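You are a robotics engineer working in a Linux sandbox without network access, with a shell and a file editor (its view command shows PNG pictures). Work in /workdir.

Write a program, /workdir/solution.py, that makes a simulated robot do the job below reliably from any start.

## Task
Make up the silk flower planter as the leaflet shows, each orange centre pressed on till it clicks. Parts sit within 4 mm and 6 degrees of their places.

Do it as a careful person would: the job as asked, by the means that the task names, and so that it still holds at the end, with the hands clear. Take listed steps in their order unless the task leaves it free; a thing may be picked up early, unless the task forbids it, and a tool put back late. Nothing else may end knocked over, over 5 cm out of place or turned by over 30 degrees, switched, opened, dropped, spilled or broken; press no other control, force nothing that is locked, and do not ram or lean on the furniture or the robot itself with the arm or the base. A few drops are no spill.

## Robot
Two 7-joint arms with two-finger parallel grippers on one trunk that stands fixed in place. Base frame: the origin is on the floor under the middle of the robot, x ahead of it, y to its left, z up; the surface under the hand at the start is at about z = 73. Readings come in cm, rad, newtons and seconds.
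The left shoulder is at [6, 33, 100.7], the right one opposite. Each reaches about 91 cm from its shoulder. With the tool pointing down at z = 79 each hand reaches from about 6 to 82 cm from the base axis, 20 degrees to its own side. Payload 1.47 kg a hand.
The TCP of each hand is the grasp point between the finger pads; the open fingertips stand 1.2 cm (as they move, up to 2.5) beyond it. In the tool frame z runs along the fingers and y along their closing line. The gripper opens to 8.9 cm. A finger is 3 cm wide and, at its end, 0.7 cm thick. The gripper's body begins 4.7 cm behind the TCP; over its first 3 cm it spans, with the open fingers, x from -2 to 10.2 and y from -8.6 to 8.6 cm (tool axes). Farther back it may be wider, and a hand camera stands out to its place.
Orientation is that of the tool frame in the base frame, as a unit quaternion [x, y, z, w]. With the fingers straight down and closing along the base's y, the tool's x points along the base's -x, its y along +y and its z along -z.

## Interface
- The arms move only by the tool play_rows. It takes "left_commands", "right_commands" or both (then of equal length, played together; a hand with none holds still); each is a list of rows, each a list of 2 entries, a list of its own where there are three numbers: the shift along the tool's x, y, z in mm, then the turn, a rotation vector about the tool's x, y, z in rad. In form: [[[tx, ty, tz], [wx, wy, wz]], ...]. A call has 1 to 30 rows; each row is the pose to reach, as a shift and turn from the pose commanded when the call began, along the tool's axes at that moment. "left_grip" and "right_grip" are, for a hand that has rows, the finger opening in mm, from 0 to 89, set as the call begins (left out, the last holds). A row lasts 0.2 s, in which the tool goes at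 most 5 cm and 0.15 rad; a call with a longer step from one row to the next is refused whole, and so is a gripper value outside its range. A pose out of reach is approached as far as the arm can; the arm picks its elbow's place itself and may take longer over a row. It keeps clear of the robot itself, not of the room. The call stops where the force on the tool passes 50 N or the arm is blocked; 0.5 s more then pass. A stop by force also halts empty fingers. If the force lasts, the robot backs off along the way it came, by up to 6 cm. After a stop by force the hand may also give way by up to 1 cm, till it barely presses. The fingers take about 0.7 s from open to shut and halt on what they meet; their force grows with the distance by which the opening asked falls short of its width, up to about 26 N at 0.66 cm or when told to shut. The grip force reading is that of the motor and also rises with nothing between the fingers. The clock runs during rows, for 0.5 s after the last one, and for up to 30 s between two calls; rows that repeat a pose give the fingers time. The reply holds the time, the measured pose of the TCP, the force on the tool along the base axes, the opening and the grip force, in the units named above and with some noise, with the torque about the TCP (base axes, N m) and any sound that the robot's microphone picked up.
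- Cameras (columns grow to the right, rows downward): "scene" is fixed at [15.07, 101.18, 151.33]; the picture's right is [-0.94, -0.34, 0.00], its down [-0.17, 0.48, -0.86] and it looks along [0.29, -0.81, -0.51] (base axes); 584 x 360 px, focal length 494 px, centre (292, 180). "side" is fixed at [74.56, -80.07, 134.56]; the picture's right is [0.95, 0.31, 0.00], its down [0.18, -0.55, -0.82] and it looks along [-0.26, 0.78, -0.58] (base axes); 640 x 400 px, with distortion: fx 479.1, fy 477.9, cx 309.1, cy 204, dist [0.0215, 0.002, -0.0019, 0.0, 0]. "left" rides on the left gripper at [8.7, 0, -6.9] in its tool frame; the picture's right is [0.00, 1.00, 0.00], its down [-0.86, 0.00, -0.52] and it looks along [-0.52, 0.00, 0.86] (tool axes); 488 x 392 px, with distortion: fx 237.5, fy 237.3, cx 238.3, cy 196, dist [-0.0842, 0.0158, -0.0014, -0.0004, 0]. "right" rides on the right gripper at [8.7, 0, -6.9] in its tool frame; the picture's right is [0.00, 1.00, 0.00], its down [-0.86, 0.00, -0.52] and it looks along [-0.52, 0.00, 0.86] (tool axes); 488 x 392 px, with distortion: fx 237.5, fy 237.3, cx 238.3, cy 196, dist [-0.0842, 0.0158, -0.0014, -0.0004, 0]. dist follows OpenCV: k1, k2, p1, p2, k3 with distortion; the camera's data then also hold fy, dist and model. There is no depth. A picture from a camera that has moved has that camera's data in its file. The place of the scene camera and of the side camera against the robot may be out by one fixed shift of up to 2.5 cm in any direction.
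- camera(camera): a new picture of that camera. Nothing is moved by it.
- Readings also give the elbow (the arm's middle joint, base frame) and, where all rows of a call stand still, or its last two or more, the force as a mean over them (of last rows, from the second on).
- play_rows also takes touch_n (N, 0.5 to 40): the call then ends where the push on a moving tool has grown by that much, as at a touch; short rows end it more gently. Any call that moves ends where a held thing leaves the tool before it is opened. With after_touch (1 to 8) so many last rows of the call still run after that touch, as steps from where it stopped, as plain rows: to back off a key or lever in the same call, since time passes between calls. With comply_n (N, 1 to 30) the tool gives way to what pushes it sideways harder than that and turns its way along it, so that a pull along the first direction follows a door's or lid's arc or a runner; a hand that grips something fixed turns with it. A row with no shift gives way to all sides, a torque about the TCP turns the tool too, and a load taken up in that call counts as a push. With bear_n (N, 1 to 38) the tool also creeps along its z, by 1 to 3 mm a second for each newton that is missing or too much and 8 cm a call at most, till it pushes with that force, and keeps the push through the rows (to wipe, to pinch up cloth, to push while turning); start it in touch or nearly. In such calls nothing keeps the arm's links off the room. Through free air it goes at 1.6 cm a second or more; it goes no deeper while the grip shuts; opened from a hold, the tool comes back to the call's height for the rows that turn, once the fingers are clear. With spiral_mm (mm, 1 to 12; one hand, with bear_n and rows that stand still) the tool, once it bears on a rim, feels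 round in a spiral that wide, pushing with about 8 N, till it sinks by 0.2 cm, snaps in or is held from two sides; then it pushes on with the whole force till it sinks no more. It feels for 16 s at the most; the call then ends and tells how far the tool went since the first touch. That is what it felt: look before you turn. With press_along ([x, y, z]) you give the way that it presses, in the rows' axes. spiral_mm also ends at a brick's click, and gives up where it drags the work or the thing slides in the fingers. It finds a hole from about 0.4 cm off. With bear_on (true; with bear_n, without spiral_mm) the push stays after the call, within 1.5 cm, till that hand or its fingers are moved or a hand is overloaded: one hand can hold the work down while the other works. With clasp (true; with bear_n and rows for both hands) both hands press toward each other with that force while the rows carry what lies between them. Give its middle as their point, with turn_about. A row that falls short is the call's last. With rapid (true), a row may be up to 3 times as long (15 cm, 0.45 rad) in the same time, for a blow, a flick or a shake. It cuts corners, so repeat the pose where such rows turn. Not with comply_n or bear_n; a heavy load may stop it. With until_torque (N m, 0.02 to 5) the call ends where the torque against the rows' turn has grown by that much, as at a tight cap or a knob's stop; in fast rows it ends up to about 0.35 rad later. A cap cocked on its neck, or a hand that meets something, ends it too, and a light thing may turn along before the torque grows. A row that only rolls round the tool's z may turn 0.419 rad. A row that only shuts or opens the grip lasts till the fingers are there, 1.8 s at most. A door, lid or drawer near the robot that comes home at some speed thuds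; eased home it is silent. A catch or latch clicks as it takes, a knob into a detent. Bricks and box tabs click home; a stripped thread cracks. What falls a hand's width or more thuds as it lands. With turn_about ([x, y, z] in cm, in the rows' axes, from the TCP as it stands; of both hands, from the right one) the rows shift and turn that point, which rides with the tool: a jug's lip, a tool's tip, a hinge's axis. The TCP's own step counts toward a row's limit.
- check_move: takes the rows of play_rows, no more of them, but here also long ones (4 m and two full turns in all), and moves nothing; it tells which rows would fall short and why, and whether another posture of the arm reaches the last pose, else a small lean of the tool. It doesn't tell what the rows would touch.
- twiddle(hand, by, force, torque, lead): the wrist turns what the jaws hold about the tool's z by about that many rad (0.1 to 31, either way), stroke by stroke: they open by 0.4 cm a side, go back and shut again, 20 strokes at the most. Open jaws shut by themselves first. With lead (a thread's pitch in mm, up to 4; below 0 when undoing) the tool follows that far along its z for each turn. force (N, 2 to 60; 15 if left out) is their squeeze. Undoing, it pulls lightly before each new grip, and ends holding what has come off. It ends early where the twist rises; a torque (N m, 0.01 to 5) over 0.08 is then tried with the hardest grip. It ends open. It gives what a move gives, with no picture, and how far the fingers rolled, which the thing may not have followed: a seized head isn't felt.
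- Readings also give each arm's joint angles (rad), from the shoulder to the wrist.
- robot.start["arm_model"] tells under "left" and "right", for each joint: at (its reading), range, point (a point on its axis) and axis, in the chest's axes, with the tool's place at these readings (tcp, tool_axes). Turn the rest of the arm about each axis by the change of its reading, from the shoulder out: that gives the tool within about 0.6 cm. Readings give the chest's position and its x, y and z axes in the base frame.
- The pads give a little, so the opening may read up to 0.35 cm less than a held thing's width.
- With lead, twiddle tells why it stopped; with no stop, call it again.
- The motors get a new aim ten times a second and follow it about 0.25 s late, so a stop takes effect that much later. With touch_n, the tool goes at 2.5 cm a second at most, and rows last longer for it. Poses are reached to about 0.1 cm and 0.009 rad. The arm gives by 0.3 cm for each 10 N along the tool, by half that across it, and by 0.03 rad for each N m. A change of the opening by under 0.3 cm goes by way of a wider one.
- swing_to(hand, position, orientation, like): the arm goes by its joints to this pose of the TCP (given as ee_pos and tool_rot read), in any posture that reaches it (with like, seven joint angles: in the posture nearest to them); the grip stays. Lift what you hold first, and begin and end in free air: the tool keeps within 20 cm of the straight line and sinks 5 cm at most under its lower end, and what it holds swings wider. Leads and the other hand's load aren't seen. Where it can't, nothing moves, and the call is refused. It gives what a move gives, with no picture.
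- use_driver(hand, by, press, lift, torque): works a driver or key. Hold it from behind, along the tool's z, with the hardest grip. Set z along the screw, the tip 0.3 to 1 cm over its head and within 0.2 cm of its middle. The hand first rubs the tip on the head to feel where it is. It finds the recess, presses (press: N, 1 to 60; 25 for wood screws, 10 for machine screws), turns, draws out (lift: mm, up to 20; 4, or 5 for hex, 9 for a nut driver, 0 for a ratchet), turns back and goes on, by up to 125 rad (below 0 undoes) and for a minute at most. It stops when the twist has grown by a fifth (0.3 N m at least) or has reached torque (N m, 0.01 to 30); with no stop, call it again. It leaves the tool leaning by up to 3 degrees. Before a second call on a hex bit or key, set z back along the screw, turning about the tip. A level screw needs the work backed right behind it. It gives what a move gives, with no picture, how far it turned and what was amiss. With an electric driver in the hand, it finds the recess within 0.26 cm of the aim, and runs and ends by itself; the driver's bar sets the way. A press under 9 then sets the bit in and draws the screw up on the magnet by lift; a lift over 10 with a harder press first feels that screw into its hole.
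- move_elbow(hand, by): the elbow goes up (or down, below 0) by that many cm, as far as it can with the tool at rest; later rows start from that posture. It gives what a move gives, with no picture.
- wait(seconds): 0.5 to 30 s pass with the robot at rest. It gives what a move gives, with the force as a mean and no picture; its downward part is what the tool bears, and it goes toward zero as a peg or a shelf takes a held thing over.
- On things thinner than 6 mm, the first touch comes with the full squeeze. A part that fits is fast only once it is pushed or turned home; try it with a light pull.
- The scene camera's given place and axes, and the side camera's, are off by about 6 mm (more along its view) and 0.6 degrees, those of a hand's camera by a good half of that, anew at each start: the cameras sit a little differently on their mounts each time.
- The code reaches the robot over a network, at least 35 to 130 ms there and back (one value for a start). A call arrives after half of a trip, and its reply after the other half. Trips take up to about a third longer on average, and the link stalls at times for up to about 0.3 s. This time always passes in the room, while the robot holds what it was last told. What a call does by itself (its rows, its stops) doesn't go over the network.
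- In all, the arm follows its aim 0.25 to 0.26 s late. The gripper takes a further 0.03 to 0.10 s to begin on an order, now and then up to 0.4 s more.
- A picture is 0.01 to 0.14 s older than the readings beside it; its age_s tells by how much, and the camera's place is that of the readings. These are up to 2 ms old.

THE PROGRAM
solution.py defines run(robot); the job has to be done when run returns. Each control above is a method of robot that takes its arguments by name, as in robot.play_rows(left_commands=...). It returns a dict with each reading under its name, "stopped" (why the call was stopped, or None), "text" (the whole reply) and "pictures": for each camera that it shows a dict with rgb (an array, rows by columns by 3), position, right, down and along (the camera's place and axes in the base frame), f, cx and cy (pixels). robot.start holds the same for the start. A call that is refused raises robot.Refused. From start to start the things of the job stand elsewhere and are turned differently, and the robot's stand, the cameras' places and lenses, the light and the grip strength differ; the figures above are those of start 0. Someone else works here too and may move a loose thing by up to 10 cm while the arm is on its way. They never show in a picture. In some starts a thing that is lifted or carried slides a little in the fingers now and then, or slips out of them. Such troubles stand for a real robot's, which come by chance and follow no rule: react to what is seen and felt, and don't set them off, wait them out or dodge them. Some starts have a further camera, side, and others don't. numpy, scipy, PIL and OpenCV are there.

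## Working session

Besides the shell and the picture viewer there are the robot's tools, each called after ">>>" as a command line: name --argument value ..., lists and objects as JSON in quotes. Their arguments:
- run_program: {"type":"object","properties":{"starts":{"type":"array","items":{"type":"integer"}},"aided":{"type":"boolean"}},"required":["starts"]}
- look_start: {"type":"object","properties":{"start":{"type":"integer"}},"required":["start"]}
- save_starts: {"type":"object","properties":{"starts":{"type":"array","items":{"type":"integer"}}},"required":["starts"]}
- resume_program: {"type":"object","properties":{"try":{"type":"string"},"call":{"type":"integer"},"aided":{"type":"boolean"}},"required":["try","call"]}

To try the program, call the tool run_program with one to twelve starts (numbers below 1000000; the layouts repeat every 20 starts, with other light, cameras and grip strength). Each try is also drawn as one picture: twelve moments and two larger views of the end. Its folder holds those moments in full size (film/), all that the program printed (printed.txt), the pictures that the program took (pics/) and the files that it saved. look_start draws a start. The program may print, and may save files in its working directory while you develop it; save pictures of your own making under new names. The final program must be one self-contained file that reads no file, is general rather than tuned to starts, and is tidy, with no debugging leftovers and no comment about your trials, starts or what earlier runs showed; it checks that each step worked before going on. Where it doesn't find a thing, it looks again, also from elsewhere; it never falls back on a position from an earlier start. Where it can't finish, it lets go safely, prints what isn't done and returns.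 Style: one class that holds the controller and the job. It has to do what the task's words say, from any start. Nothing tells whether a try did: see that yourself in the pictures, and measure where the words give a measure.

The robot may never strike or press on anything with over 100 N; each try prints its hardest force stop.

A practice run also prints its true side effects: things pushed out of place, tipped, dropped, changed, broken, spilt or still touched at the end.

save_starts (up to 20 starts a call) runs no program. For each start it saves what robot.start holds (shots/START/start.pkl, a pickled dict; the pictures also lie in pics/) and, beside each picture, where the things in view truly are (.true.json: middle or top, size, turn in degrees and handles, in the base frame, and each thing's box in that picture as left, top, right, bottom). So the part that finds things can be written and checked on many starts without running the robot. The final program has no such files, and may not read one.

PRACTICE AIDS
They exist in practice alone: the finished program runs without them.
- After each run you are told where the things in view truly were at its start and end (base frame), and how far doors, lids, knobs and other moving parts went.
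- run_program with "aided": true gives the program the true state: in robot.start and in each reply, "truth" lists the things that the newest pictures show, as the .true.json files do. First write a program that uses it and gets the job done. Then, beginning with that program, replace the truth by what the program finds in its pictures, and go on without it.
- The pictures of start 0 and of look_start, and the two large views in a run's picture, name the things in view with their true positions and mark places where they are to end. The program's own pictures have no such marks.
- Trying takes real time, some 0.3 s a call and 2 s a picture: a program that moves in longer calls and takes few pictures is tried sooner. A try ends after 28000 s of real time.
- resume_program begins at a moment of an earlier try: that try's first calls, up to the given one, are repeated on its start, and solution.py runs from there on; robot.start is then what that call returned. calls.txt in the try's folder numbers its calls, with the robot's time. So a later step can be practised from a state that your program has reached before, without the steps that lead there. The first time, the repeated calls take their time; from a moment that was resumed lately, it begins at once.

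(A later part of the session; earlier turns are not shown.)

```bash
cd /workdir; ls; wc -l src/*; cat src/a_head.py src/b_move.py
```

```text
build.py
dev
pics
runs
shots
solution.py
src
start0
tmp
  179 src/a_head.py
  167 src/b_move.py
  231 src/c_see.py
  176 src/d_survey.py
  275 src/e_plan.py
  122 src/f_find.py
  295 src/g_hand.py
   86 src/h_job.py
 1531 total
"""Makes up the silk flower planter: bow pick, stems, leaf pairs, calyxes, petal cups and centres.

Lengths are in cm and angles in degrees. A hand's pose is [x, y, z, yaw, pitch, roll]: at yaw 0
its camera is on the robot's side, and the pitch leans the fingers away from the camera. A part's
place is the middle of its foot, and its heights count from there.
"""
from collections import Counter
from itertools import product
from types import SimpleNamespace as Record

import cv2
import numpy as np
from scipy import ndimage
from scipy.optimize import least_squares, minimize
from scipy.spatial.transform import Rotation

UP = np.array([0.0, 0.0, 1.0])
SIDE = {"left": 1, "right": -1}
SHOULDER = {hand: np.array([6.0, 33.0 * side, 100.7]) for hand, side in SIDE.items()}
REST = {hand: np.array([34.0, 54.0 * side, 104.0, 55.0 * side, 0.0, 0.0]) for hand, side in SIDE.items()}
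NEAREST, REACH = 21.0, 64.0
CAMERA = np.array([8.7, 0.0, -6.9])
CAMERA_LEAN = 31.1
FULL_OPENING = 8.9
GRIP_SHIFT = 0.09  # the shut fingers meet this far along the tool's y
PITCHES = (0, 8, -8, 16, -16, 24, -24, 31, -31)
FALLEN_PITCHES = (0, 15, -15, 25, -25, 35, -35, -45, -56)
RELEASE_PITCHES = (-67, 46)  # the ends of the range in which the hand can stand a part on the table

TABLE_Z = 73.0
MAP_ORIGIN = np.array([8.0, -66.0])
MAP_CELL = 0.25
MAP_SHAPE = (381, 529)
MARGINS = (0.25, 0.75, 1.25, 2.0)

# Middle hue, half its range and least saturation, in log chroma against the table's colour.
COLOURS = {
    "orange": (67, 9, 0.48), "yellow": (88, 12, 0.3), "green": (148, 42, 0.25),
    "purple": (280, 22, 0.45), "pink": (320, 21, 0.3), "red": (346, 22, 0.4),
}

# The planter's x runs from its front to its back, and its y to the left as seen from the front.
PLANTER_TOP = 4.7
HOLES = {"pink": (0.8, 8.8), "yellow": (0.8, 0.0), "purple": (0.8, -8.8), "bow": (-2.6, -4.4)}
FLOWERS = ("pink", "yellow", "purple")
STEM_TOP, STEM_SHOULDER = 14.5, 11.1
RACK_FLOOR, RACK_TOP, RACK_PITCH = 0.5, 2.45, 3.8
LEAFLET_SLOPE = 2.0


def revolved(*profile):
    """Corner points of a convex round body with this (radius, height) profile."""
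    turn = np.linspace(0, 2 * np.pi, 24, endpoint=False)
    return np.vstack([np.c_[r * np.cos(turn), r * np.sin(turn), np.full(24, z)] for r, z in profile])


def block(half_x, half_y, bottom, top):
    return np.array([(x, y, z) for x in (-half_x, half_x) for y in (-half_y, half_y) for z in (bottom, top)])


def wings(*corners):
    """Two convex pieces along x, made by mirroring these corners in x and y."""
    half = np.array([(x, side * y, z) for x, y, z in corners for side in (1, -1)])
    return [half, half * [-1, 1, 1]]


# In the leaflet's order. shape: the convex pieces that show in the part's colour; bulk: the room
# it takes; level: a height at which it is broad; width: what the fingers read on it; gap: how much
# wider they open; hold: the height that they grip, and low: that of their ends; seat: its foot's
# height over the table when in place, and drop: from how far above that it is let go.
KINDS = {
    "bow": Record(
        shape=[block(0.45, 0.71, 4.7, 5.47)] + wings((0.4, 0.5, 5.1), (0.4, 0.5, 5.35), (3.43, 0.81, 4.67), (3.43, 0.81, 5.76)),
        bulk=block(3.8, 0.85, 0, 5.7), level=5.2, width=1.6, gap=1.8, hold=5.0, low=4.2, seat=1.5, drop=0.0),
    "stem": Record(
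        shape=[revolved((0.45, 0), (0.43, 9.55)), revolved((0.75, 5.1), (0.75, 5.5)), revolved((0.23, 9.5), (0.23, 13))],
        bulk=revolved((0.55, 0), (0.55, 13)), level=8.0, width=0.85, gap=1.5, hold=8.8, low=7.7, seat=1.5, drop=0.0),
    "leaf": Record(
        shape=[revolved((0.84, 0), (0.84, 1.23))] + wings((0.8, 0.4, 0.15), (1.8, 1.22, 0.69), (3.0, 1.12, 1.12), (4.15, 0.1, 1.1)),
        bulk=np.vstack(wings((3.0, 1.2, 0), (3.0, 1.2, 1.4), (4.2, 0.2, 1.4))),
        level=0.8, width=1.8, gap=1.5, hold=0.9, low=0.15, seat=7.1, drop=0.35),
    "calyx": Record(
        shape=[revolved((1.0, 0), (1.45, 0.58), (1.48, 0.84))],
        bulk=revolved((1.65, 0), (1.65, 1.1)), level=0.7, width=3.25, gap=1.4, hold=0.8, low=0.15, seat=11.1, drop=0.0),
    "large": Record(
        shape=[revolved((1.21, 0), (2.44, 0.7), (2.73, 1.48), (2.75, 1.83))],
        bulk=revolved((2.9, 0), (2.9, 2.1)), level=1.4, width=5.75, gap=1.2, hold=1.5, low=0.3, seat=12.1, drop=0.0),
    "small": Record(
        shape=[revolved((1.2, 0), (1.59, 0.6), (1.87, 1.46), (1.89, 1.86))],
        bulk=revolved((2.05, 0), (2.05, 2.1)), level=1.4, width=4.05, gap=1.3, hold=1.6, low=0.9, seat=12.9, drop=0.5),
    "centre": Record(
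        shape=[revolved((0.68, 0), (0.71, 1.97), (0.4, 2.47))],
        bulk=revolved((0.8, 0), (0.8, 2.6)), level=1.3, width=1.6, gap=1.6, hold=2.0, low=1.38, seat=13.8, drop=0.0),
}
BOW_STICK = revolved((0.43, 0), (0.43, 4.7))
LENGTHS = {"bow": 7.0, "leaf": 8.3}
PICKS = ("bow", "stem")
SLIP_ONS = ("leaf", "calyx", "large", "small", "centre")
# The top of a hub: its height, and the radii between which the edge of its bore shows.
HUBS = {"leaf": (1.28, 0.3, 0.64), "calyx": (0.94, 0.1, 0.6), "large": (0.72, 0.1, 0.6), "small": (0.75, 0.1, 0.6)}
# The edge of a wing that a finger can push on: its height and its distance from the long axis.
WING_EDGES = {"bow": (5.7, 0.77), "leaf": (1.05, 1.15)}
WANTED = ([("bow", "red", 1), ("stem", "green", 3), ("leaf", "green", 3), ("calyx", "green", 3), ("centre", "orange", 3)]
          + [(kind, colour, 1) for kind in ("large", "small") for colour in FLOWERS])


def heading(yaw):
    """Level unit vector at this yaw."""
    angle = np.radians(yaw)
    return np.array([np.cos(angle), np.sin(angle), 0.0])


def spin(yaw):
    """Rotation about the vertical."""
    return np.column_stack([heading(yaw), heading(yaw + 90), UP])


def bearing(vector):
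    return np.degrees(np.arctan2(vector[..., 1], vector[..., 0]))


def wrapped(angle, period=360):
    return (angle + period / 2) % period - period / 2


def ramp(value, width):
    """Rises from 0 to 1 over this width round zero."""
    return np.clip(value / width + 0.5, 0, 1)


def tool_axes(angles):
    """The tool's axes for a [yaw, pitch, roll], or for a list of them."""
    return Rotation.from_euler("ZYX", np.multiply(angles, [1, -1, 1]), degrees=True).as_matrix() * [-1, 1, -1]


def tool_angles(axes):
    """The [yaw, pitch, roll] for the tool's axes, or for a list of them."""
    return Rotation.from_matrix(axes * [-1, 1, -1]).as_euler("ZYX", degrees=True) * [1, -1, 1]


def upright_pitch(axis):
    """The hand's pitch at which this axis, given in the tool's frame, points up."""
    return np.degrees(np.arctan2(-axis[..., 0], -axis[..., 2]))


def fingertip(opening):
    """How far the fingers' ends stand beyond the TCP."""
    return np.sqrt(5.5 ** 2 - (opening / 2 - 0.9) ** 2) - 2.974


def gripper_points(opening):
    """Points on the gripper's surface in the tool's frame, and which of them lie on the fingers."""
    def along(*corners):
        return [a + (b - a) * t for a, b in zip(np.array(corners), np.array(corners[1:]))
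                for t in np.linspace(0, 1, int(np.linalg.norm(b - a) / 0.8) + 2)]

    def both_sides(outline, half_width):
        return [(x, side * (opening / 2 + y), fingertip(opening) + z)
                for y, z in outline for side in (1, -1) for x in np.linspace(-half_width, half_width, 5)]

    fingers = both_sides(along((0, -3), (0, 0), (0.75, 0), (0.75, -1.3), (1.5, -1.4), (1.5, -3.0)), 1.5)
    rest = both_sides(along((1.5, -3.0), (2.4, -3.5), (5.0, -6.0), (5.0, -8.0)), 1.6)
    rest += [(x, y, z) for x, z in along((-3.75, -8), (-2.2, -3.8), (2.2, -3.8), (3.75, -8)) for y in np.linspace(-5.2, 5.2, 11)]
    rest += [(x, y, z) for x, z in along((4, -11), (7.4, -6.2), (10.9, -6.2), (10.9, -9.7)) for y in (-1.4, 0, 1.4)]
    rest += [(x, y, z) for x, z in along((-3.8, -7.7), (-5.8, -7.7), (-5.8, -12)) for y in (-2.4, -0.8, 0.8, 2.4)]
    rest += list(revolved((5.2, -11), (5.0, -16), (5.0, -21), (6.0, -26)))
    return np.array(fingers + rest), np.arange(len(fingers) + len(rest)) < len(fingers)


def cells(points):
    """Map indices of points in space."""
    index = np.rint((points[..., :2] - MAP_ORIGIN) / MAP_CELL).astype(int)
    return np.clip(index[..., 0], 0, MAP_SHAPE[0] - 1), np.clip(index[..., 1], 0, MAP_SHAPE[1] - 1)


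def raised(pose, height):
    return pose + np.r_[0, 0, height, 0, 0, 0]


class PlanterMaker:
    """Drives the arms, reads the hand cameras and does the job."""

    def __init__(self, robot):
        self.robot = robot
        self.reading = robot.start
        self.mounts = {hand: np.zeros(6) for hand in SIDE}
        self.offsets = {hand: np.zeros(3) for hand in SIDE}
        self.wood = {}
        self.table = TABLE_Z
        self.planter = self.rack = self.clutter = self.bare = None
        self.stains = {}
        self.parts = []
        self.shunned = {hand: [] for hand in SIDE}
        self.held = None
        self.heard = ""
        self.hand = "right"
        self.aim, self.pose = {}, {}
        for hand in SIDE:
            self.aim[hand] = at, axes = self.tool(hand)
            self.pose[hand] = np.r_[at, tool_angles(axes)]

    # ---------------------------------------------------------------- moving

    def tool(self, hand):
        """The measured place and axes of a hand's TCP."""
        return (np.array(self.reading[hand + "_ee_pos"]) - self.offsets[hand],
                Rotation.from_quat(self.reading[hand + "_tool_rot"]).as_matrix())

    def opening(self):
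        return self.reading[self.hand + "_grip_width"]

    def rows(self, poses):
        at, axes = self.aim[self.hand]
        return [[(10 * (pose[:3] - at) @ axes).tolist(), Rotation.from_matrix(axes.T @ tool_axes(pose[3:])).as_rotvec().tolist()]
                for pose in poses]

    def play(self, poses, opening=None, touch=None):
        """Takes the working hand through the poses, one a row. Returns False if it was stopped."""
        hand = self.hand
        while len(poses):
            count = 30 if np.ptp(np.vstack([self.pose[hand], poses[:30]])[:, 3:], axis=0).sum() < 160 else 20
            chunk, poses = poses[:count], poses[count:]
            order = {hand + "_commands": self.rows(chunk)}
            if opening is not None:
                order[hand + "_grip"] = 10 * float(opening)
            if touch:
                order["touch_n"] = touch
            self.reading = self.robot.play_rows(**order)
            self.heard += str(self.reading.get("heard") or "")
            at, axes = self.tool(hand)
            if self.reading["stopped"] or not poses.size and np.linalg.norm(at - chunk[-1][:3]) > 1.0:
                pose = self.nearest_on(np.vstack([self.pose[hand], chunk]), at, axes)
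                on_course = np.linalg.norm(pose[:3] - at) < 0.4
                self.pose[hand] = pose if on_course else np.r_[at, pose[3:]]
                self.aim[hand] = (pose[:3], tool_axes(pose[3:])) if on_course else (at, axes)
                return False
            self.pose[hand] = chunk[-1]
            self.aim[hand] = chunk[-1][:3], tool_axes(chunk[-1][3:])
        if not touch:
            self.trim_aim()
        return True

    def trim_aim(self):
        """Takes up some of the drift between the pose thought to be commanded and the readings."""
        (at, axes), (aim_at, aim_axes) = self.tool(self.hand), self.aim[self.hand]
        turn = Rotation.from_matrix(axes @ aim_axes.T).as_rotvec()
        self.aim[self.hand] = aim_at + 0.65 * (at - aim_at), Rotation.from_rotvec(0.3 * turn).as_matrix() @ aim_axes

    @staticmethod
    def nearest_on(course, at, axes):
        """The pose on a course of poses that is nearest to this place and these axes."""
        poses = np.vstack([np.linspace(a, b, 25) for a, b in zip(course, course[1:])])
        turned = np.linalg.norm(tool_axes(poses[:, 3:]) - axes, axis=(1, 2))
        return poses[np.argmin(np.linalg.norm(poses[:, :3] - at, axis=1) + 3 * turned)]

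    def steps(self, corners, stride):
        """Rows from the hand's pose through these corners, easing off at the end."""
        poses = [self.pose[self.hand]]
        for corner in corners:
            change = corner - poses[-1]
            count = np.ceil(max(np.linalg.norm(change[:3]) / stride, np.linalg.norm(change[3:]) / 7.5) - 1e-6)
            poses += list(np.linspace(poses[-1], corner, int(count) + 1)[1:])
        if len(poses) > 1 and stride > 0.5:
            poses.insert(-1, 0.25 * poses[-2] + 0.75 * poses[-1])
        return np.array(poses[1:] + poses[-1:])

    def slide(self, pose, stride=1.5, opening=None, touch=None):
        """Goes straight to a pose near by. Returns False if the hand was stopped."""
        return self.play(self.steps([pose], stride), opening, touch)

    def settle(self, pose):
        """Homes in on a pose in free air."""
        for _ in range(4):
            error = (self.tool(self.hand)[0] - pose[:3]) * [1, 1, 0.4]
            if np.linalg.norm(error) < 0.08 and np.allclose(self.pose[self.hand], pose):
                return
            self.slide(pose, 0.4)

    def set_fingers(self, opening):
        self.play(np.array([self.pose[self.hand]] * (1 if opening == 0 else 3)), opening)

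    def feasible(self, poses, then):
        """Asks the robot whether the working hand can go through these poses and then through some more."""
        rows = self.rows(np.vstack([poses[::-(len(poses) // 24 + 1)][::-1], *then]))
        reply = self.robot.check_move(**{self.hand + "_commands": rows})
        return f"{self.hand} hand would fall short" not in reply

    def try_travel(self, goal, opening=None, then=()):
        """Goes to a pose through free air, over the obstacles once they are known. Returns False if it has no way."""
        corners = [goal] if self.clutter is None else self.route(goal, opening)
        poses = self.steps(corners, 3.0 if self.held else 4.0)
        if not corners or not self.feasible(poses, then):
            log('  NO WAY', self.hand, self.pose[self.hand].round(), goal.round(), len(corners))  #D
            self.shunned[self.hand].append(goal)
            return False
        poses = sabotage(self, poses)  #D
        if not self.play(poses, opening):
            self.set_fingers(None)
            self.check_hold()
            self.shunned[self.hand].append(goal)
            raise RuntimeError(f"the {self.hand} arm was stopped on its way")
        self.check_hold()
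        return True

    def travel(self, goal, opening=None, then=()):
        if not self.try_travel(goal, opening, then):
            raise RuntimeError(f"the {self.hand} arm has no way to {goal[:3].round()}")

    def park(self):
        """Takes the working hand to rest, if need be by way of a pose ahead of its shoulder."""
        side = SIDE[self.hand]
        if not self.try_travel(REST[self.hand], FULL_OPENING):
            self.travel(np.array([44.0, 20.0 * side, 102.0, 60.0 * side, 0.0, 0.0]), FULL_OPENING)
            self.travel(REST[self.hand])

    def use(self, hand):
        """Makes this the working hand, with the other at rest out of its way."""
        if hand != self.hand:
            self.park()
            self.hand = hand

    @staticmethod
    def stretch(hand, poses):
        """Distance from the shoulder to the wrist joint at each pose."""
        fingers = tool_axes(poses[..., 3:])[..., 2]
        span = SHOULDER[hand] - poses[..., :3] + 24.7 * fingers
        along = np.sum(span * fingers, axis=-1)
        return np.hypot(along, np.sqrt(np.sum(span * span, axis=-1) - along ** 2) - 7.6)

    @staticmethod
    def wound(hand, poses):
        """The poses with their yaws put into the one turn that the arm's last joint has."""
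        outward = bearing(poses[:, :2] - SHOULDER[hand][:2])
        poses = poses.copy()
        poses[:, 3] = outward + SIDE[hand] * ((SIDE[hand] * (poses[:, 3] - outward)) % 360)
        return poses

    def within_reach(self, hand, poses):
        """Which poses suit the arm's length and last joint, keep off the arm at rest and have not failed before."""
        stretch = self.stretch(hand, poses)
        twist = SIDE[hand] * (poses[:, 3] - bearing(poses[:, :2] - SHOULDER[hand][:2]))
        able = (stretch < REACH) & (stretch > NEAREST) & (twist > 8) & (twist < 352)
        for shunned in self.shunned[hand]:
            able &= np.linalg.norm((poses - shunned) * [1, 1, 0, 0.15, 0.15, 0.15], axis=1) > 2.5
        return able & (SIDE[hand] * poses[:, 1] > -np.interp(poses[:, 0], [30, 50], [16, 30]))
```

```bash
cd /workdir; cat src/c_see.py src/d_survey.py
```

```text
    # ---------------------------------------------------------------- pictures

    def photograph(self):
        """Takes a picture with the working hand's camera and frees it of distortion."""
        hand = self.hand
        picture = self.robot.camera(camera=hand)["pictures"][hand]
        lens = np.array([[picture["f"], 0, picture["cx"]],
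                         [0, picture.get("fy", picture["f"]), picture["cy"]], [0, 0, 1.0]])
        rgb = np.asarray(picture["rgb"], np.float32)
        maps = cv2.initUndistortRectifyMap(lens, np.array(picture.get("dist", [0.0] * 5)), None, lens,
                                           rgb.shape[1::-1], cv2.CV_32FC1)
        rgb = cv2.remap(cv2.GaussianBlur(rgb, (0, 0), 0.6), *maps, cv2.INTER_LINEAR)
        u, _, vt = np.linalg.svd(np.column_stack([picture["right"], picture["down"], picture["along"]]))
        view = Record(hand=hand, log=np.log(rgb + 6), lens=lens, given_axes=u @ vt, masks={},
                      given_origin=np.array(picture["position"], float))
        view.open = self.past_gripper(view, self.opening())
        self.mount(view, self.mounts[hand])
        return view

    def mount(self, view, correction):
        """Sets a picture's camera pose from the given one, the mount's error and the arm's offset."""
        view.origin = view.given_origin + view.given_axes @ correction[:3] - self.offsets[view.hand]
        view.axes = view.given_axes @ Rotation.from_rotvec(correction[3:]).as_matrix()

    @staticmethod
    def past_gripper(view, opening):
        """Mask of the pixels that the hand's own gripper leaves free."""
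        cos, sin = np.cos(np.radians(CAMERA_LEAN)), np.sin(np.radians(CAMERA_LEAN))
        axes = np.array([[0, -cos, -sin], [1, 0, 0], [0, -sin, cos]])
        mask = np.ones(view.log.shape[:2], np.uint8)
        tip, inner = fingertip(opening), opening / 2 - 0.15
        for side in (1, -1):
            for outline in (((0, 0.2), (1.1, 0.2), (1.9, -1.2), (1.9, -4.5), (0, -4.5)),
                            ((0, -3.0), (2.6, -3.0), (5.6, -6.0), (5.6, -8.0), (0, -8.0))):
                corners = np.array([(x, side * (inner + y), tip + z) for y, z in outline for x in (-1.7, 1.7)])
                pixels = (corners - CAMERA) @ axes @ view.lens.T
                cv2.fillConvexPoly(mask, cv2.convexHull((pixels[:, :2] / pixels[:, 2:]).astype(np.int32)), 0)
        mask[int(view.lens[1, 2] + 0.6 * view.lens[1, 1]):] = 0
        return mask.astype(np.float32)

    @staticmethod
    def project(view, points):
        pixels = (points - view.origin) @ view.axes @ view.lens.T
        return pixels[..., :2] / np.maximum(pixels[..., 2:], 1e-3)

    def sample(self, view, image, points):
        """Values of an image of this view at a two-dimensional array of points in space."""
        pixels = self.project(view, points).astype(np.float32)
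        return cv2.remap(image, pixels[..., 0], pixels[..., 1], cv2.INTER_LINEAR)

    def balance(self, views):
        """Takes the table's colour, the commonest warm one, as each camera's reference."""
        for hand in {view.hand for view in views}:
            log = np.vstack([view.log[::3, ::3][view.open[::3, ::3] > 0] for view in views if view.hand == hand])
            warm = log[(log[:, 0] - log[:, 1] > 0.08) & (log[:, 1] - log[:, 2] > 0.15) & (log[:, 0] > 4.0)]
            chroma = np.diff(warm, axis=1)
            counts, *edges = np.histogram2d(*chroma.T, bins=100, range=[(-1, 0), (-1, 0)])
            peak = np.unravel_index(ndimage.gaussian_filter(counts, 2.5).argmax(), counts.shape)
            near = np.linalg.norm(chroma - [edges[0][peak[0]], edges[1][peak[1]]], axis=1) < 0.08
            self.wood[hand] = np.median(warm[near], axis=0)

    def mask(self, view, colour):
        """How surely each pixel shows this colour, the table or the planter's moss."""
        if colour not in view.masks:
            log = view.log - self.wood[view.hand]
            a, b = log[..., 0] - log[..., 1], log[..., 1] - log[..., 2]
            hue, strength = np.degrees(np.arctan2(b, a)), np.hypot(a, b)
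            if colour == "table":
                warmth = 0.6 * a + 0.8 * b
                mask = (abs(0.6 * b - 0.8 * a) < 0.07) & (warmth > -0.13) & (warmth < 0.25) & (log[..., 1] > -1.0)
                mask = cv2.morphologyEx(mask.astype(np.uint8), cv2.MORPH_OPEN, np.ones((4, 4), np.uint8))
            elif colour == "moss":
                mask = (abs(wrapped(hue - 160)) < 30) & (strength > 0.16) & (strength < 0.38)
            else:
                middle, spread, least = COLOURS[colour]
                if colour == "green":
                    moss = cv2.morphologyEx(self.mask(view, "moss"), cv2.MORPH_OPEN, np.ones((4, 4), np.uint8))
                    least = least + 0.27 * cv2.dilate(moss, np.ones((5, 5), np.uint8))
                mask = ramp(strength - least, 0.25) * ramp(spread - abs(wrapped(hue - middle)), 6)
            view.masks[colour] = (mask * view.open).astype(np.float32)
        return view.masks[colour]

    def votes(self, views, colour, height):
        """For each cell of the map, in how many views the point at this height shows the colour."""
        total = np.zeros(MAP_SHAPE, np.float32)
        for view in views:
            corner = np.r_[MAP_ORIGIN, self.table + height] - view.origin
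            if corner[2] < -2:
                plane = view.lens @ view.axes.T @ np.column_stack([(0, MAP_CELL, 0), (MAP_CELL, 0, 0), corner])
                total += cv2.warpPerspective(self.mask(view, colour), plane, MAP_SHAPE[::-1],
                                             flags=cv2.INTER_LINEAR | cv2.WARP_INVERSE_MAP)
        return total

    def patches(self, views, colour, heights, least):
        """Map points of each patch that shows the colour at all these heights, and hardly ever the table."""
        showing = np.ones(MAP_SHAPE, bool)
        for height in heights:
            seen = self.votes(views, colour, height)
            showing &= (seen >= least) & (seen > 3 * self.votes(views, "table", height))
        labels, count = ndimage.label(showing, np.ones((3, 3)))
        return [np.argwhere(labels == label + 1) * MAP_CELL + MAP_ORIGIN for label in range(count)]

    def round_middle(self, view, guess, inner, outer, search):
        """Finds the middle of level concentric rings near the guess, and how unround they look."""
        turn = np.linspace(0, 2 * np.pi, 40, endpoint=False)
        rings = np.arange(inner, outer, 0.05)[:, None, None] * np.c_[np.cos(turn), np.sin(turn), 0 * turn]
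        if self.sample(view, view.open, guess + rings).min() < 1:
            return guess, np.inf

        def uneven(shift):
            values = self.sample(view, view.log, guess + np.r_[shift, 0] + rings)
            return ((values - values.mean(1, keepdims=True)) / (values.std((0, 1)).mean() + 0.01)).ravel()

        steps = np.arange(-search, search + 0.01, 0.15)
        shift = np.array(min(((x, y) for x in steps for y in steps), key=lambda s: np.mean(uneven(s) ** 2)))
        for _ in range(5):
            slope = np.column_stack([uneven(shift + e) - uneven(shift - e) for e in 0.03 * np.eye(2)]) / 0.06
            shift -= np.clip(np.linalg.lstsq(slope, uneven(shift), rcond=None)[0], -0.1, 0.1)
        return guess + np.r_[shift, 0], np.mean(uneven(shift) ** 2)

    def window(self, part, view, colour, points, margin):
        """An enlarged cut-out of a colour's mask round these points of a part, or None if they are out of sight.

        What other parts show there in that colour counts as unknown, and what they may hide counts less.
        """
        pixels = self.project(view, points)
        if self.sample(view, view.open, points[None]).mean() < 0.35:
            return None
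        distance = np.linalg.norm(points.mean(0) - view.origin)
        scale = view.lens[0, 0] / distance
        zoom = max(1.0, 22 / scale)
        low = pixels.min(0) - 1.3 * margin * scale
        size = np.minimum((np.ptp(pixels, axis=0) + 2.6 * margin * scale) * zoom, 900).astype(int)
        shift = np.c_[zoom * np.eye(2), -zoom * low]
        seen, free = (cv2.warpAffine(image, shift, tuple(size)) for image in (self.mask(view, colour), view.open))
        window = Record(view=view, low=low, zoom=zoom, seen=seen, area=(scale * zoom) ** 2)
        nearer = [piece for other in self.others(part) for piece in self.pieces(other)
                  if np.linalg.norm(piece.mean(0) - view.origin) < distance - 1]
        known = 1 - seen * cv2.dilate(self.outline(window, self.lookalikes(part)), np.ones((7, 7), np.uint8))
        known *= 1 - 0.6 * (1 - seen) * self.outline(window, nearer)
        window.seen, window.free = seen * known, free * known
        window.gain = cv2.GaussianBlur(2 * window.seen - window.free, (0, 0), 2.0)
        return window

    def outline(self, window, pieces):
        """Draws convex pieces as they would show in the window."""
        view = window.view
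        drawn = np.zeros(window.seen.shape, np.uint8)
        for piece in pieces:
            if (piece[0] - view.origin) @ view.axes[:, 2] > 4:
                pixels = np.clip((self.project(view, piece) - window.low) * window.zoom, -2000, 2000)
                cv2.fillConvexPoly(drawn, cv2.convexHull(np.rint(16 * pixels).astype(np.int32)), 1, shift=4)
        return drawn

    def fit(self, part, views, posed, steps, margin):
        """Varies the arguments of posed, which gives a part's pieces, till they cover the part's colours.

        Returns the arguments and the overlap (0 to 1) in each view that has the part in sight.
        """
        start = np.zeros(len(steps))
        pieces, own = posed(start), len(KINDS[part.kind].shape)
        layers = [(part.colour, slice(own))] + [("green", slice(own, None))] * (len(pieces) > own)
        windows = [(self.window(part, view, colour, np.vstack(pieces[layer]), margin), layer)
                   for view in views for colour, layer in layers]
        windows = [(window, layer) for window, layer in windows if window]
        if not windows:
            return start, np.zeros(1)

        def misfit(values):
            moved = posed(values)
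            cover = sum(np.vdot(self.outline(window, moved[layer]).astype(np.float32), window.gain) / window.area
                        for window, layer in windows)
            return 0.3 * values @ values / max(margin, 1) ** 2 - cover

        best = start
        for size in (1.0, -0.3):
            best = minimize(misfit, best, method="Nelder-Mead", options={
                "initial_simplex": best + np.vstack([start, size * np.diag(steps)]),
                "xatol": 0.01, "fatol": 0.01, "maxfev": 30 * len(steps)}).x
        overlaps = []
        for window, layer in windows:
            drawn = self.outline(window, posed(best)[layer])
            around = window.seen * cv2.dilate(drawn, np.ones((23, 23), np.uint8))
            inside = drawn * window.free
            overlaps.append(np.minimum(around, inside).sum() / (np.maximum(around, inside).sum() + 0.1 * drawn.sum() + 1))
        return best, np.array(overlaps)

    def standing(self, part):
        """Whether a part stands upright on the table or in the rack."""
        return part.axes[2, 2] > 0.9999 and part.at[2] < self.table + RACK_FLOOR + 0.1

    def pieces(self, part, at=None, axes=None, whole=False):
        """The pieces of a part that can show, at its own place or at this one; the bow's stick only for the whole."""
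        at, axes = (part.at, part.axes) if at is None else (at, axes)
        in_rack = self.standing(part) and part.at[2] > self.table + RACK_FLOOR / 2
        floor = self.table + (PLANTER_TOP if part.hole else RACK_TOP * in_rack)
        shape = KINDS[part.kind].shape + [BOW_STICK] * (whole and part.kind == "bow")
        return [np.maximum(at + piece @ axes.T, [-np.inf, -np.inf, floor]) for piece in shape]

    def others(self, part=None):
        """The parts besides this one whose places are known."""
        return [other for other in self.parts
                if other is not part and not other.lost and not (self.held and other is self.held.part)]

    def lookalikes(self, part):
        """The pieces of the other parts that can show in this one's colour."""
        def hues(thing):
            return [COLOURS[thing.colour]] + [COLOURS["green"]] * (thing.kind == "bow")

        return [piece for other in self.others(part)
                if any(abs(a[0] - b[0]) < a[1] + b[1] for a, b in product(hues(part), hues(other)))
                for piece in self.pieces(other, whole=True)]

    def measure(self, part, views, margin=0.8, turn=0):
        """Fits a part's place, and its yaw if it has one, to the views. Returns the fitted copy."""
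        long = part.kind in LENGTHS

        def pose(values):
            return part.at + [values[0], values[1], 0], spin(turn + 10 * values[2] if long else 0) @ part.axes

        best, overlaps = self.fit(part, views, lambda values: self.pieces(part, *pose(values)),
                                  [margin / 3] * 2 + [0.5] * long, margin)
        at, axes = pose(best)
        return Record(**{**vars(part), "at": at, "axes": axes, "overlap": np.percentile(overlaps, 65)})

    def shows(self, part, view):
        """Whether the view has the part's colour where the part should be, as far as that is in sight."""
        piece = self.pieces(part)[0]
        points = (0.4 * piece.mean(0) + 0.6 * piece)[None]
        return self.sample(view, self.mask(view, part.colour), points).sum() >= 0.3 * self.sample(view, view.open, points).sum()

    # ---------------------------------------------------------------- the scene

    def hole(self, name, planter=None):
        planter = planter or self.planter
        return planter.at + spin(planter.yaw) @ np.r_[HOLES[name], PLANTER_TOP]

    def mossy(self, views):
        """The place, and the yaw across it, of each patch of moss that has the planter's size."""
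        for points in sorted(self.patches(views, "moss", [PLANTER_TOP], max(0.5, len(views) / 6)), key=len, reverse=True):
            middle, sides, angle = cv2.minAreaRect(points.astype(np.float32))
            if abs(max(sides) - 23.5) < 3 and abs(min(sides) - 7) < 2:
                yield np.r_[middle, self.table], angle if sides[0] < sides[1] else angle + 90

    def spot_planter(self, views):
        """Finds the planter by its moss and then, from nearer, its front by the bow's hole."""
        for at, across in self.mossy(views):
            views.append(self.shoot(at + [-12, 0, 27], 0, 0))
            ways = [Record(at=at, yaw=wrapped(across + turn)) for turn in (0, 180)]
            counts = [len(self.rings(views, way)) for way in ways]
            log('rings', counts)  #D
            if max(counts) > 2 and max(counts) > 1.5 * min(counts):
                return ways[np.argmax(counts)]
        return None

    def rings(self, views, planter, search=0.75):
        """Where the rings of the planter's empty holes show: (view, hole, pixel) for each."""
        found = []
        for view in views:
            for name in HOLES:
                middle, unround = self.round_middle(view, self.hole(name, planter), 0.6, 1.15, search)
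                moss = self.sample(view, self.mask(view, "moss"), middle + revolved((1.3, 0), (0.7, 0)).reshape(2, -1, 3))
                if unround < 0.2 and moss[0].mean() > 0.5 > moss[1].mean():
                    found.append((view, name, self.project(view, middle)))
        return found

    def calibrate(self, views):
        """Works out from the rings how each camera sits on its hand, and where the planter stands."""
        near = [view for view in views if np.linalg.norm(view.origin - self.planter.at) < 50]
        rings = self.rings(near, self.planter)
        if min(sum(view.hand == hand for view, _, _ in rings) for hand in SIDE) < 12:
            return False
        guess = self.planter

        def errors(values):
            self.mounts = {"left": values[:6], "right": values[6:12]}
            self.offsets = {"left": values[12:15], "right": -values[12:15]}
            self.planter = Record(at=guess.at + values[15:18], yaw=guess.yaw + values[18])
            for view in views:
                self.mount(view, self.mounts[view.hand])
            misses = [self.project(view, self.hole(name)) - pixel for view, name, pixel in rings]
            return np.r_[np.ravel(misses), 0.2 * values[:15]]

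        errors(least_squares(errors, np.zeros(19), loss="soft_l1", f_scale=0.3).x)
        self.table = self.planter.at[2]
        self.aim = {hand: (at - self.offsets[hand], axes) for hand, (at, axes) in self.aim.items()}
        return True

    def skyline(self, views):
        """Height map of what may stand on the table: it reaches up to where the table shows past it."""
        heights = np.zeros(MAP_SHAPE, np.float32)
        solid = np.ones(MAP_SHAPE, bool)
        for height in np.r_[0:3:0.5, 3:29:1.0]:
            heights[solid] = height
            solid &= self.votes(views, "table", height) < 1.2
        return heights

    def carve(self, views):
        """Maps the things that are not part of the job, and where they show the colours of its parts."""
        heights = self.skyline(views)
        seen = heights == 0
        beyond_edge = ndimage.maximum_filter1d(np.cumsum(seen, axis=0), 61, axis=1) == 0
        before_edge = ndimage.minimum_filter1d(np.cumsum(seen, axis=0), 5, axis=1) == 0
        before_edge &= ndimage.binary_dilation(beyond_edge, np.ones((3, 1)), iterations=24)
        known = self.widened(self.footprints(self.bulks()), 1.0) > 0
        heights[known | before_edge] = 0
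        heights = cv2.morphologyEx(heights, cv2.MORPH_OPEN, np.ones((3, 3), np.uint8))
        boards = cv2.morphologyEx(np.sign(heights), cv2.MORPH_OPEN, np.ones((41, 101), np.uint8))
        boards = self.widened(boards, 1.0) > 0
        leaning = LEAFLET_SLOPE * (MAP_CELL * np.cumsum(boards, axis=0, dtype=np.float32) + 0.5)
        self.clutter = np.where(boards, np.minimum(self.widened(heights, 1.0), leaning), heights)
        self.bare = (seen | known) & ~before_edge
        for colour in COLOURS:
            showing = np.max([self.votes(views, colour, height) for height in (0.5, 1.5, 3.0)], axis=0) > 2.5
            self.stains[colour] = self.widened(np.float32(showing & (self.clutter > 0)), 0.75) > 0

    def candidates(self, views, kind, colour):
        """Upright parts of a kind that the views show, the likeliest first."""
        form = KINDS[kind]
        foot = RACK_FLOOR if kind == "stem" else 0.0
        span = np.ptp(form.bulk[:, 0])
        heights = (4, 6, 8.5, 11.5) if kind == "stem" else [form.level]
        found = []
        for points in self.patches(views, colour, heights, min(1.5, len(views) / 2)):
            middle, sides, angle = cv2.minAreaRect(points.astype(np.float32))
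            if not 0.6 * span - 1 < max(sides) < 1.3 * span + 1:
                continue
            at = np.r_[middle, self.table + foot]
            part = Record(kind=kind, colour=colour, at=at, axes=spin(angle + 90 * (sides[0] < sides[1])),
                          hole=None, lost=False, moves=0)
            heart, above = (at + revolved((0.3, height))[None] for height in (form.level, form.bulk[:, 2].max() + 3.5))
            showing = [view for view in views if self.sample(view, self.mask(view, colour), heart).mean() > 0.3]
            taller = [view for view in showing if self.sample(view, self.mask(view, colour), above).mean() > 0.5]
            if len(showing) >= min(2, len(views)) and (kind not in ("large", "small") or len(taller) < 0.75 * len(showing)):
                showing.sort(key=lambda view: np.linalg.norm(view.origin - at))
                found.append(self.measure(part, showing[:6]))
        return sorted(found, key=lambda part: -part.overlap)

    def collect(self, views):
        """Takes the likeliest candidates as the job's parts. Returns whether all were found."""
        self.parts = []
        found = [(part, count) for kind, colour, count in WANTED for part in self.candidates(views, kind, colour)]
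        for part, count in sorted(found, key=lambda entry: -entry[0].overlap):
            alike = sum((other.kind, other.colour) == (part.kind, part.colour) for other in self.parts)
            if part.overlap > 0.42 and alike < count and all(np.linalg.norm(other.at - part.at) > 2 for other in self.parts):
                self.parts.append(part)
        self.spot_rack(views)
        log('parts', [(p.kind, p.colour[:3], p.at[:2].round(1).tolist(), round(float(p.overlap), 2)) for p in self.parts])  #D
        return len(self.parts) == sum(count for _, _, count in WANTED)

    def spot_rack(self, views):
        """The rack lies along the row of its stems and reaches on to its one empty hole."""
        feet = np.array([part.at for part in self.parts if part.kind == "stem"])
        if len(feet) == 3:
            middle = np.r_[feet.mean(0)[:2], self.table]
            row = RACK_PITCH * np.linalg.svd(feet - feet.mean(0))[2][0]
            unround = [min(self.round_middle(view, middle + end * 2 * row + RACK_TOP * UP, 0.2, 1.0, 0.3)[1] for view in views)
                       for end in (1, -1)]
            middle += row / 2 * np.sign(unround[1] - unround[0])
            self.rack = middle + block(2 * RACK_PITCH, 2.2, 0, RACK_TOP) @ spin(bearing(row)).T

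    def shoot(self, camera, yaw, pitch):
        """Takes a picture from this place of the camera, or as near to it as the arm reaches."""
        angles = (yaw * SIDE[self.hand], pitch, 0)
        pose = np.r_[camera - tool_axes(angles) @ CAMERA, angles]
        while self.stretch(self.hand, pose) > REACH - 1:
            pose[:3] += 0.5 * heading(bearing(SHOULDER[self.hand] - pose[:3]))
        self.try_travel(pose, FULL_OPENING)
        return self.photograph()

    def survey(self):
        """Looks the table over with both hands: finds the planter, the parts and all that is in the way."""
        views = []
        self.use("left")
        for x, y in ((34, 31), (34, 6), (42, -8), (44, 20), (24, 8)):
            views.append(self.shoot([x, y, 109], 20 * (y > 15), 0))
            if len(views) > 1:
                self.balance(views)
                self.planter = self.spot_planter(views)
                if self.planter:
                    break
        else:
            raise RuntimeError("the planter was not found")
        for again in (0, 1):
            for hand in ("right", "left") if again else SIDE:
                self.use(hand)
                views += self.sweep(again)
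            self.balance(views)
            if self.calibrate(views) and self.collect(views):
                self.carve(views)
                return
        raise RuntimeError("not all the parts were found")

    def sweep(self, again):
        """Pictures of the hand's half of the table from high up, then of the planter from all sides."""
        side = SIDE[self.hand]
        x, y, _ = self.planter.at
        high = [] if side > 0 and not again else [((34, 31 * side, 109), 20, 0), ((34, 6 * side, 109), 0, 0)]
        high += [((x - 12, 14 * side, 110), 90, 0), ((x - 16, 22 * side, 112), 180, -20),
                 ((x + 14, y + 38 * side, 114), 180, -28), ((x + 10, y + 16 * side, 114), 165, -28),
                 ((x - 2, y + 52 * side, 110), 270, 0)]
        views = [self.shoot(np.add(camera, [-5 * again, -5 * again * side, 0]), yaw, pitch) for camera, yaw, pitch in high]
        for distance, yaw, pitch, lean in ((27, 270, 0, 26), (24, 170, -22, 9), (27, 90, -10, 11), (29, 20, 16, 42), (21, 0, 0, 21)):
            ray = np.sin(np.radians(lean)) * heading(yaw * side) - np.cos(np.radians(lean)) * UP
            views.append(self.shoot(self.planter.at + PLANTER_TOP * UP - (distance + 3 * again) * ray, yaw, pitch))
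        return views
```

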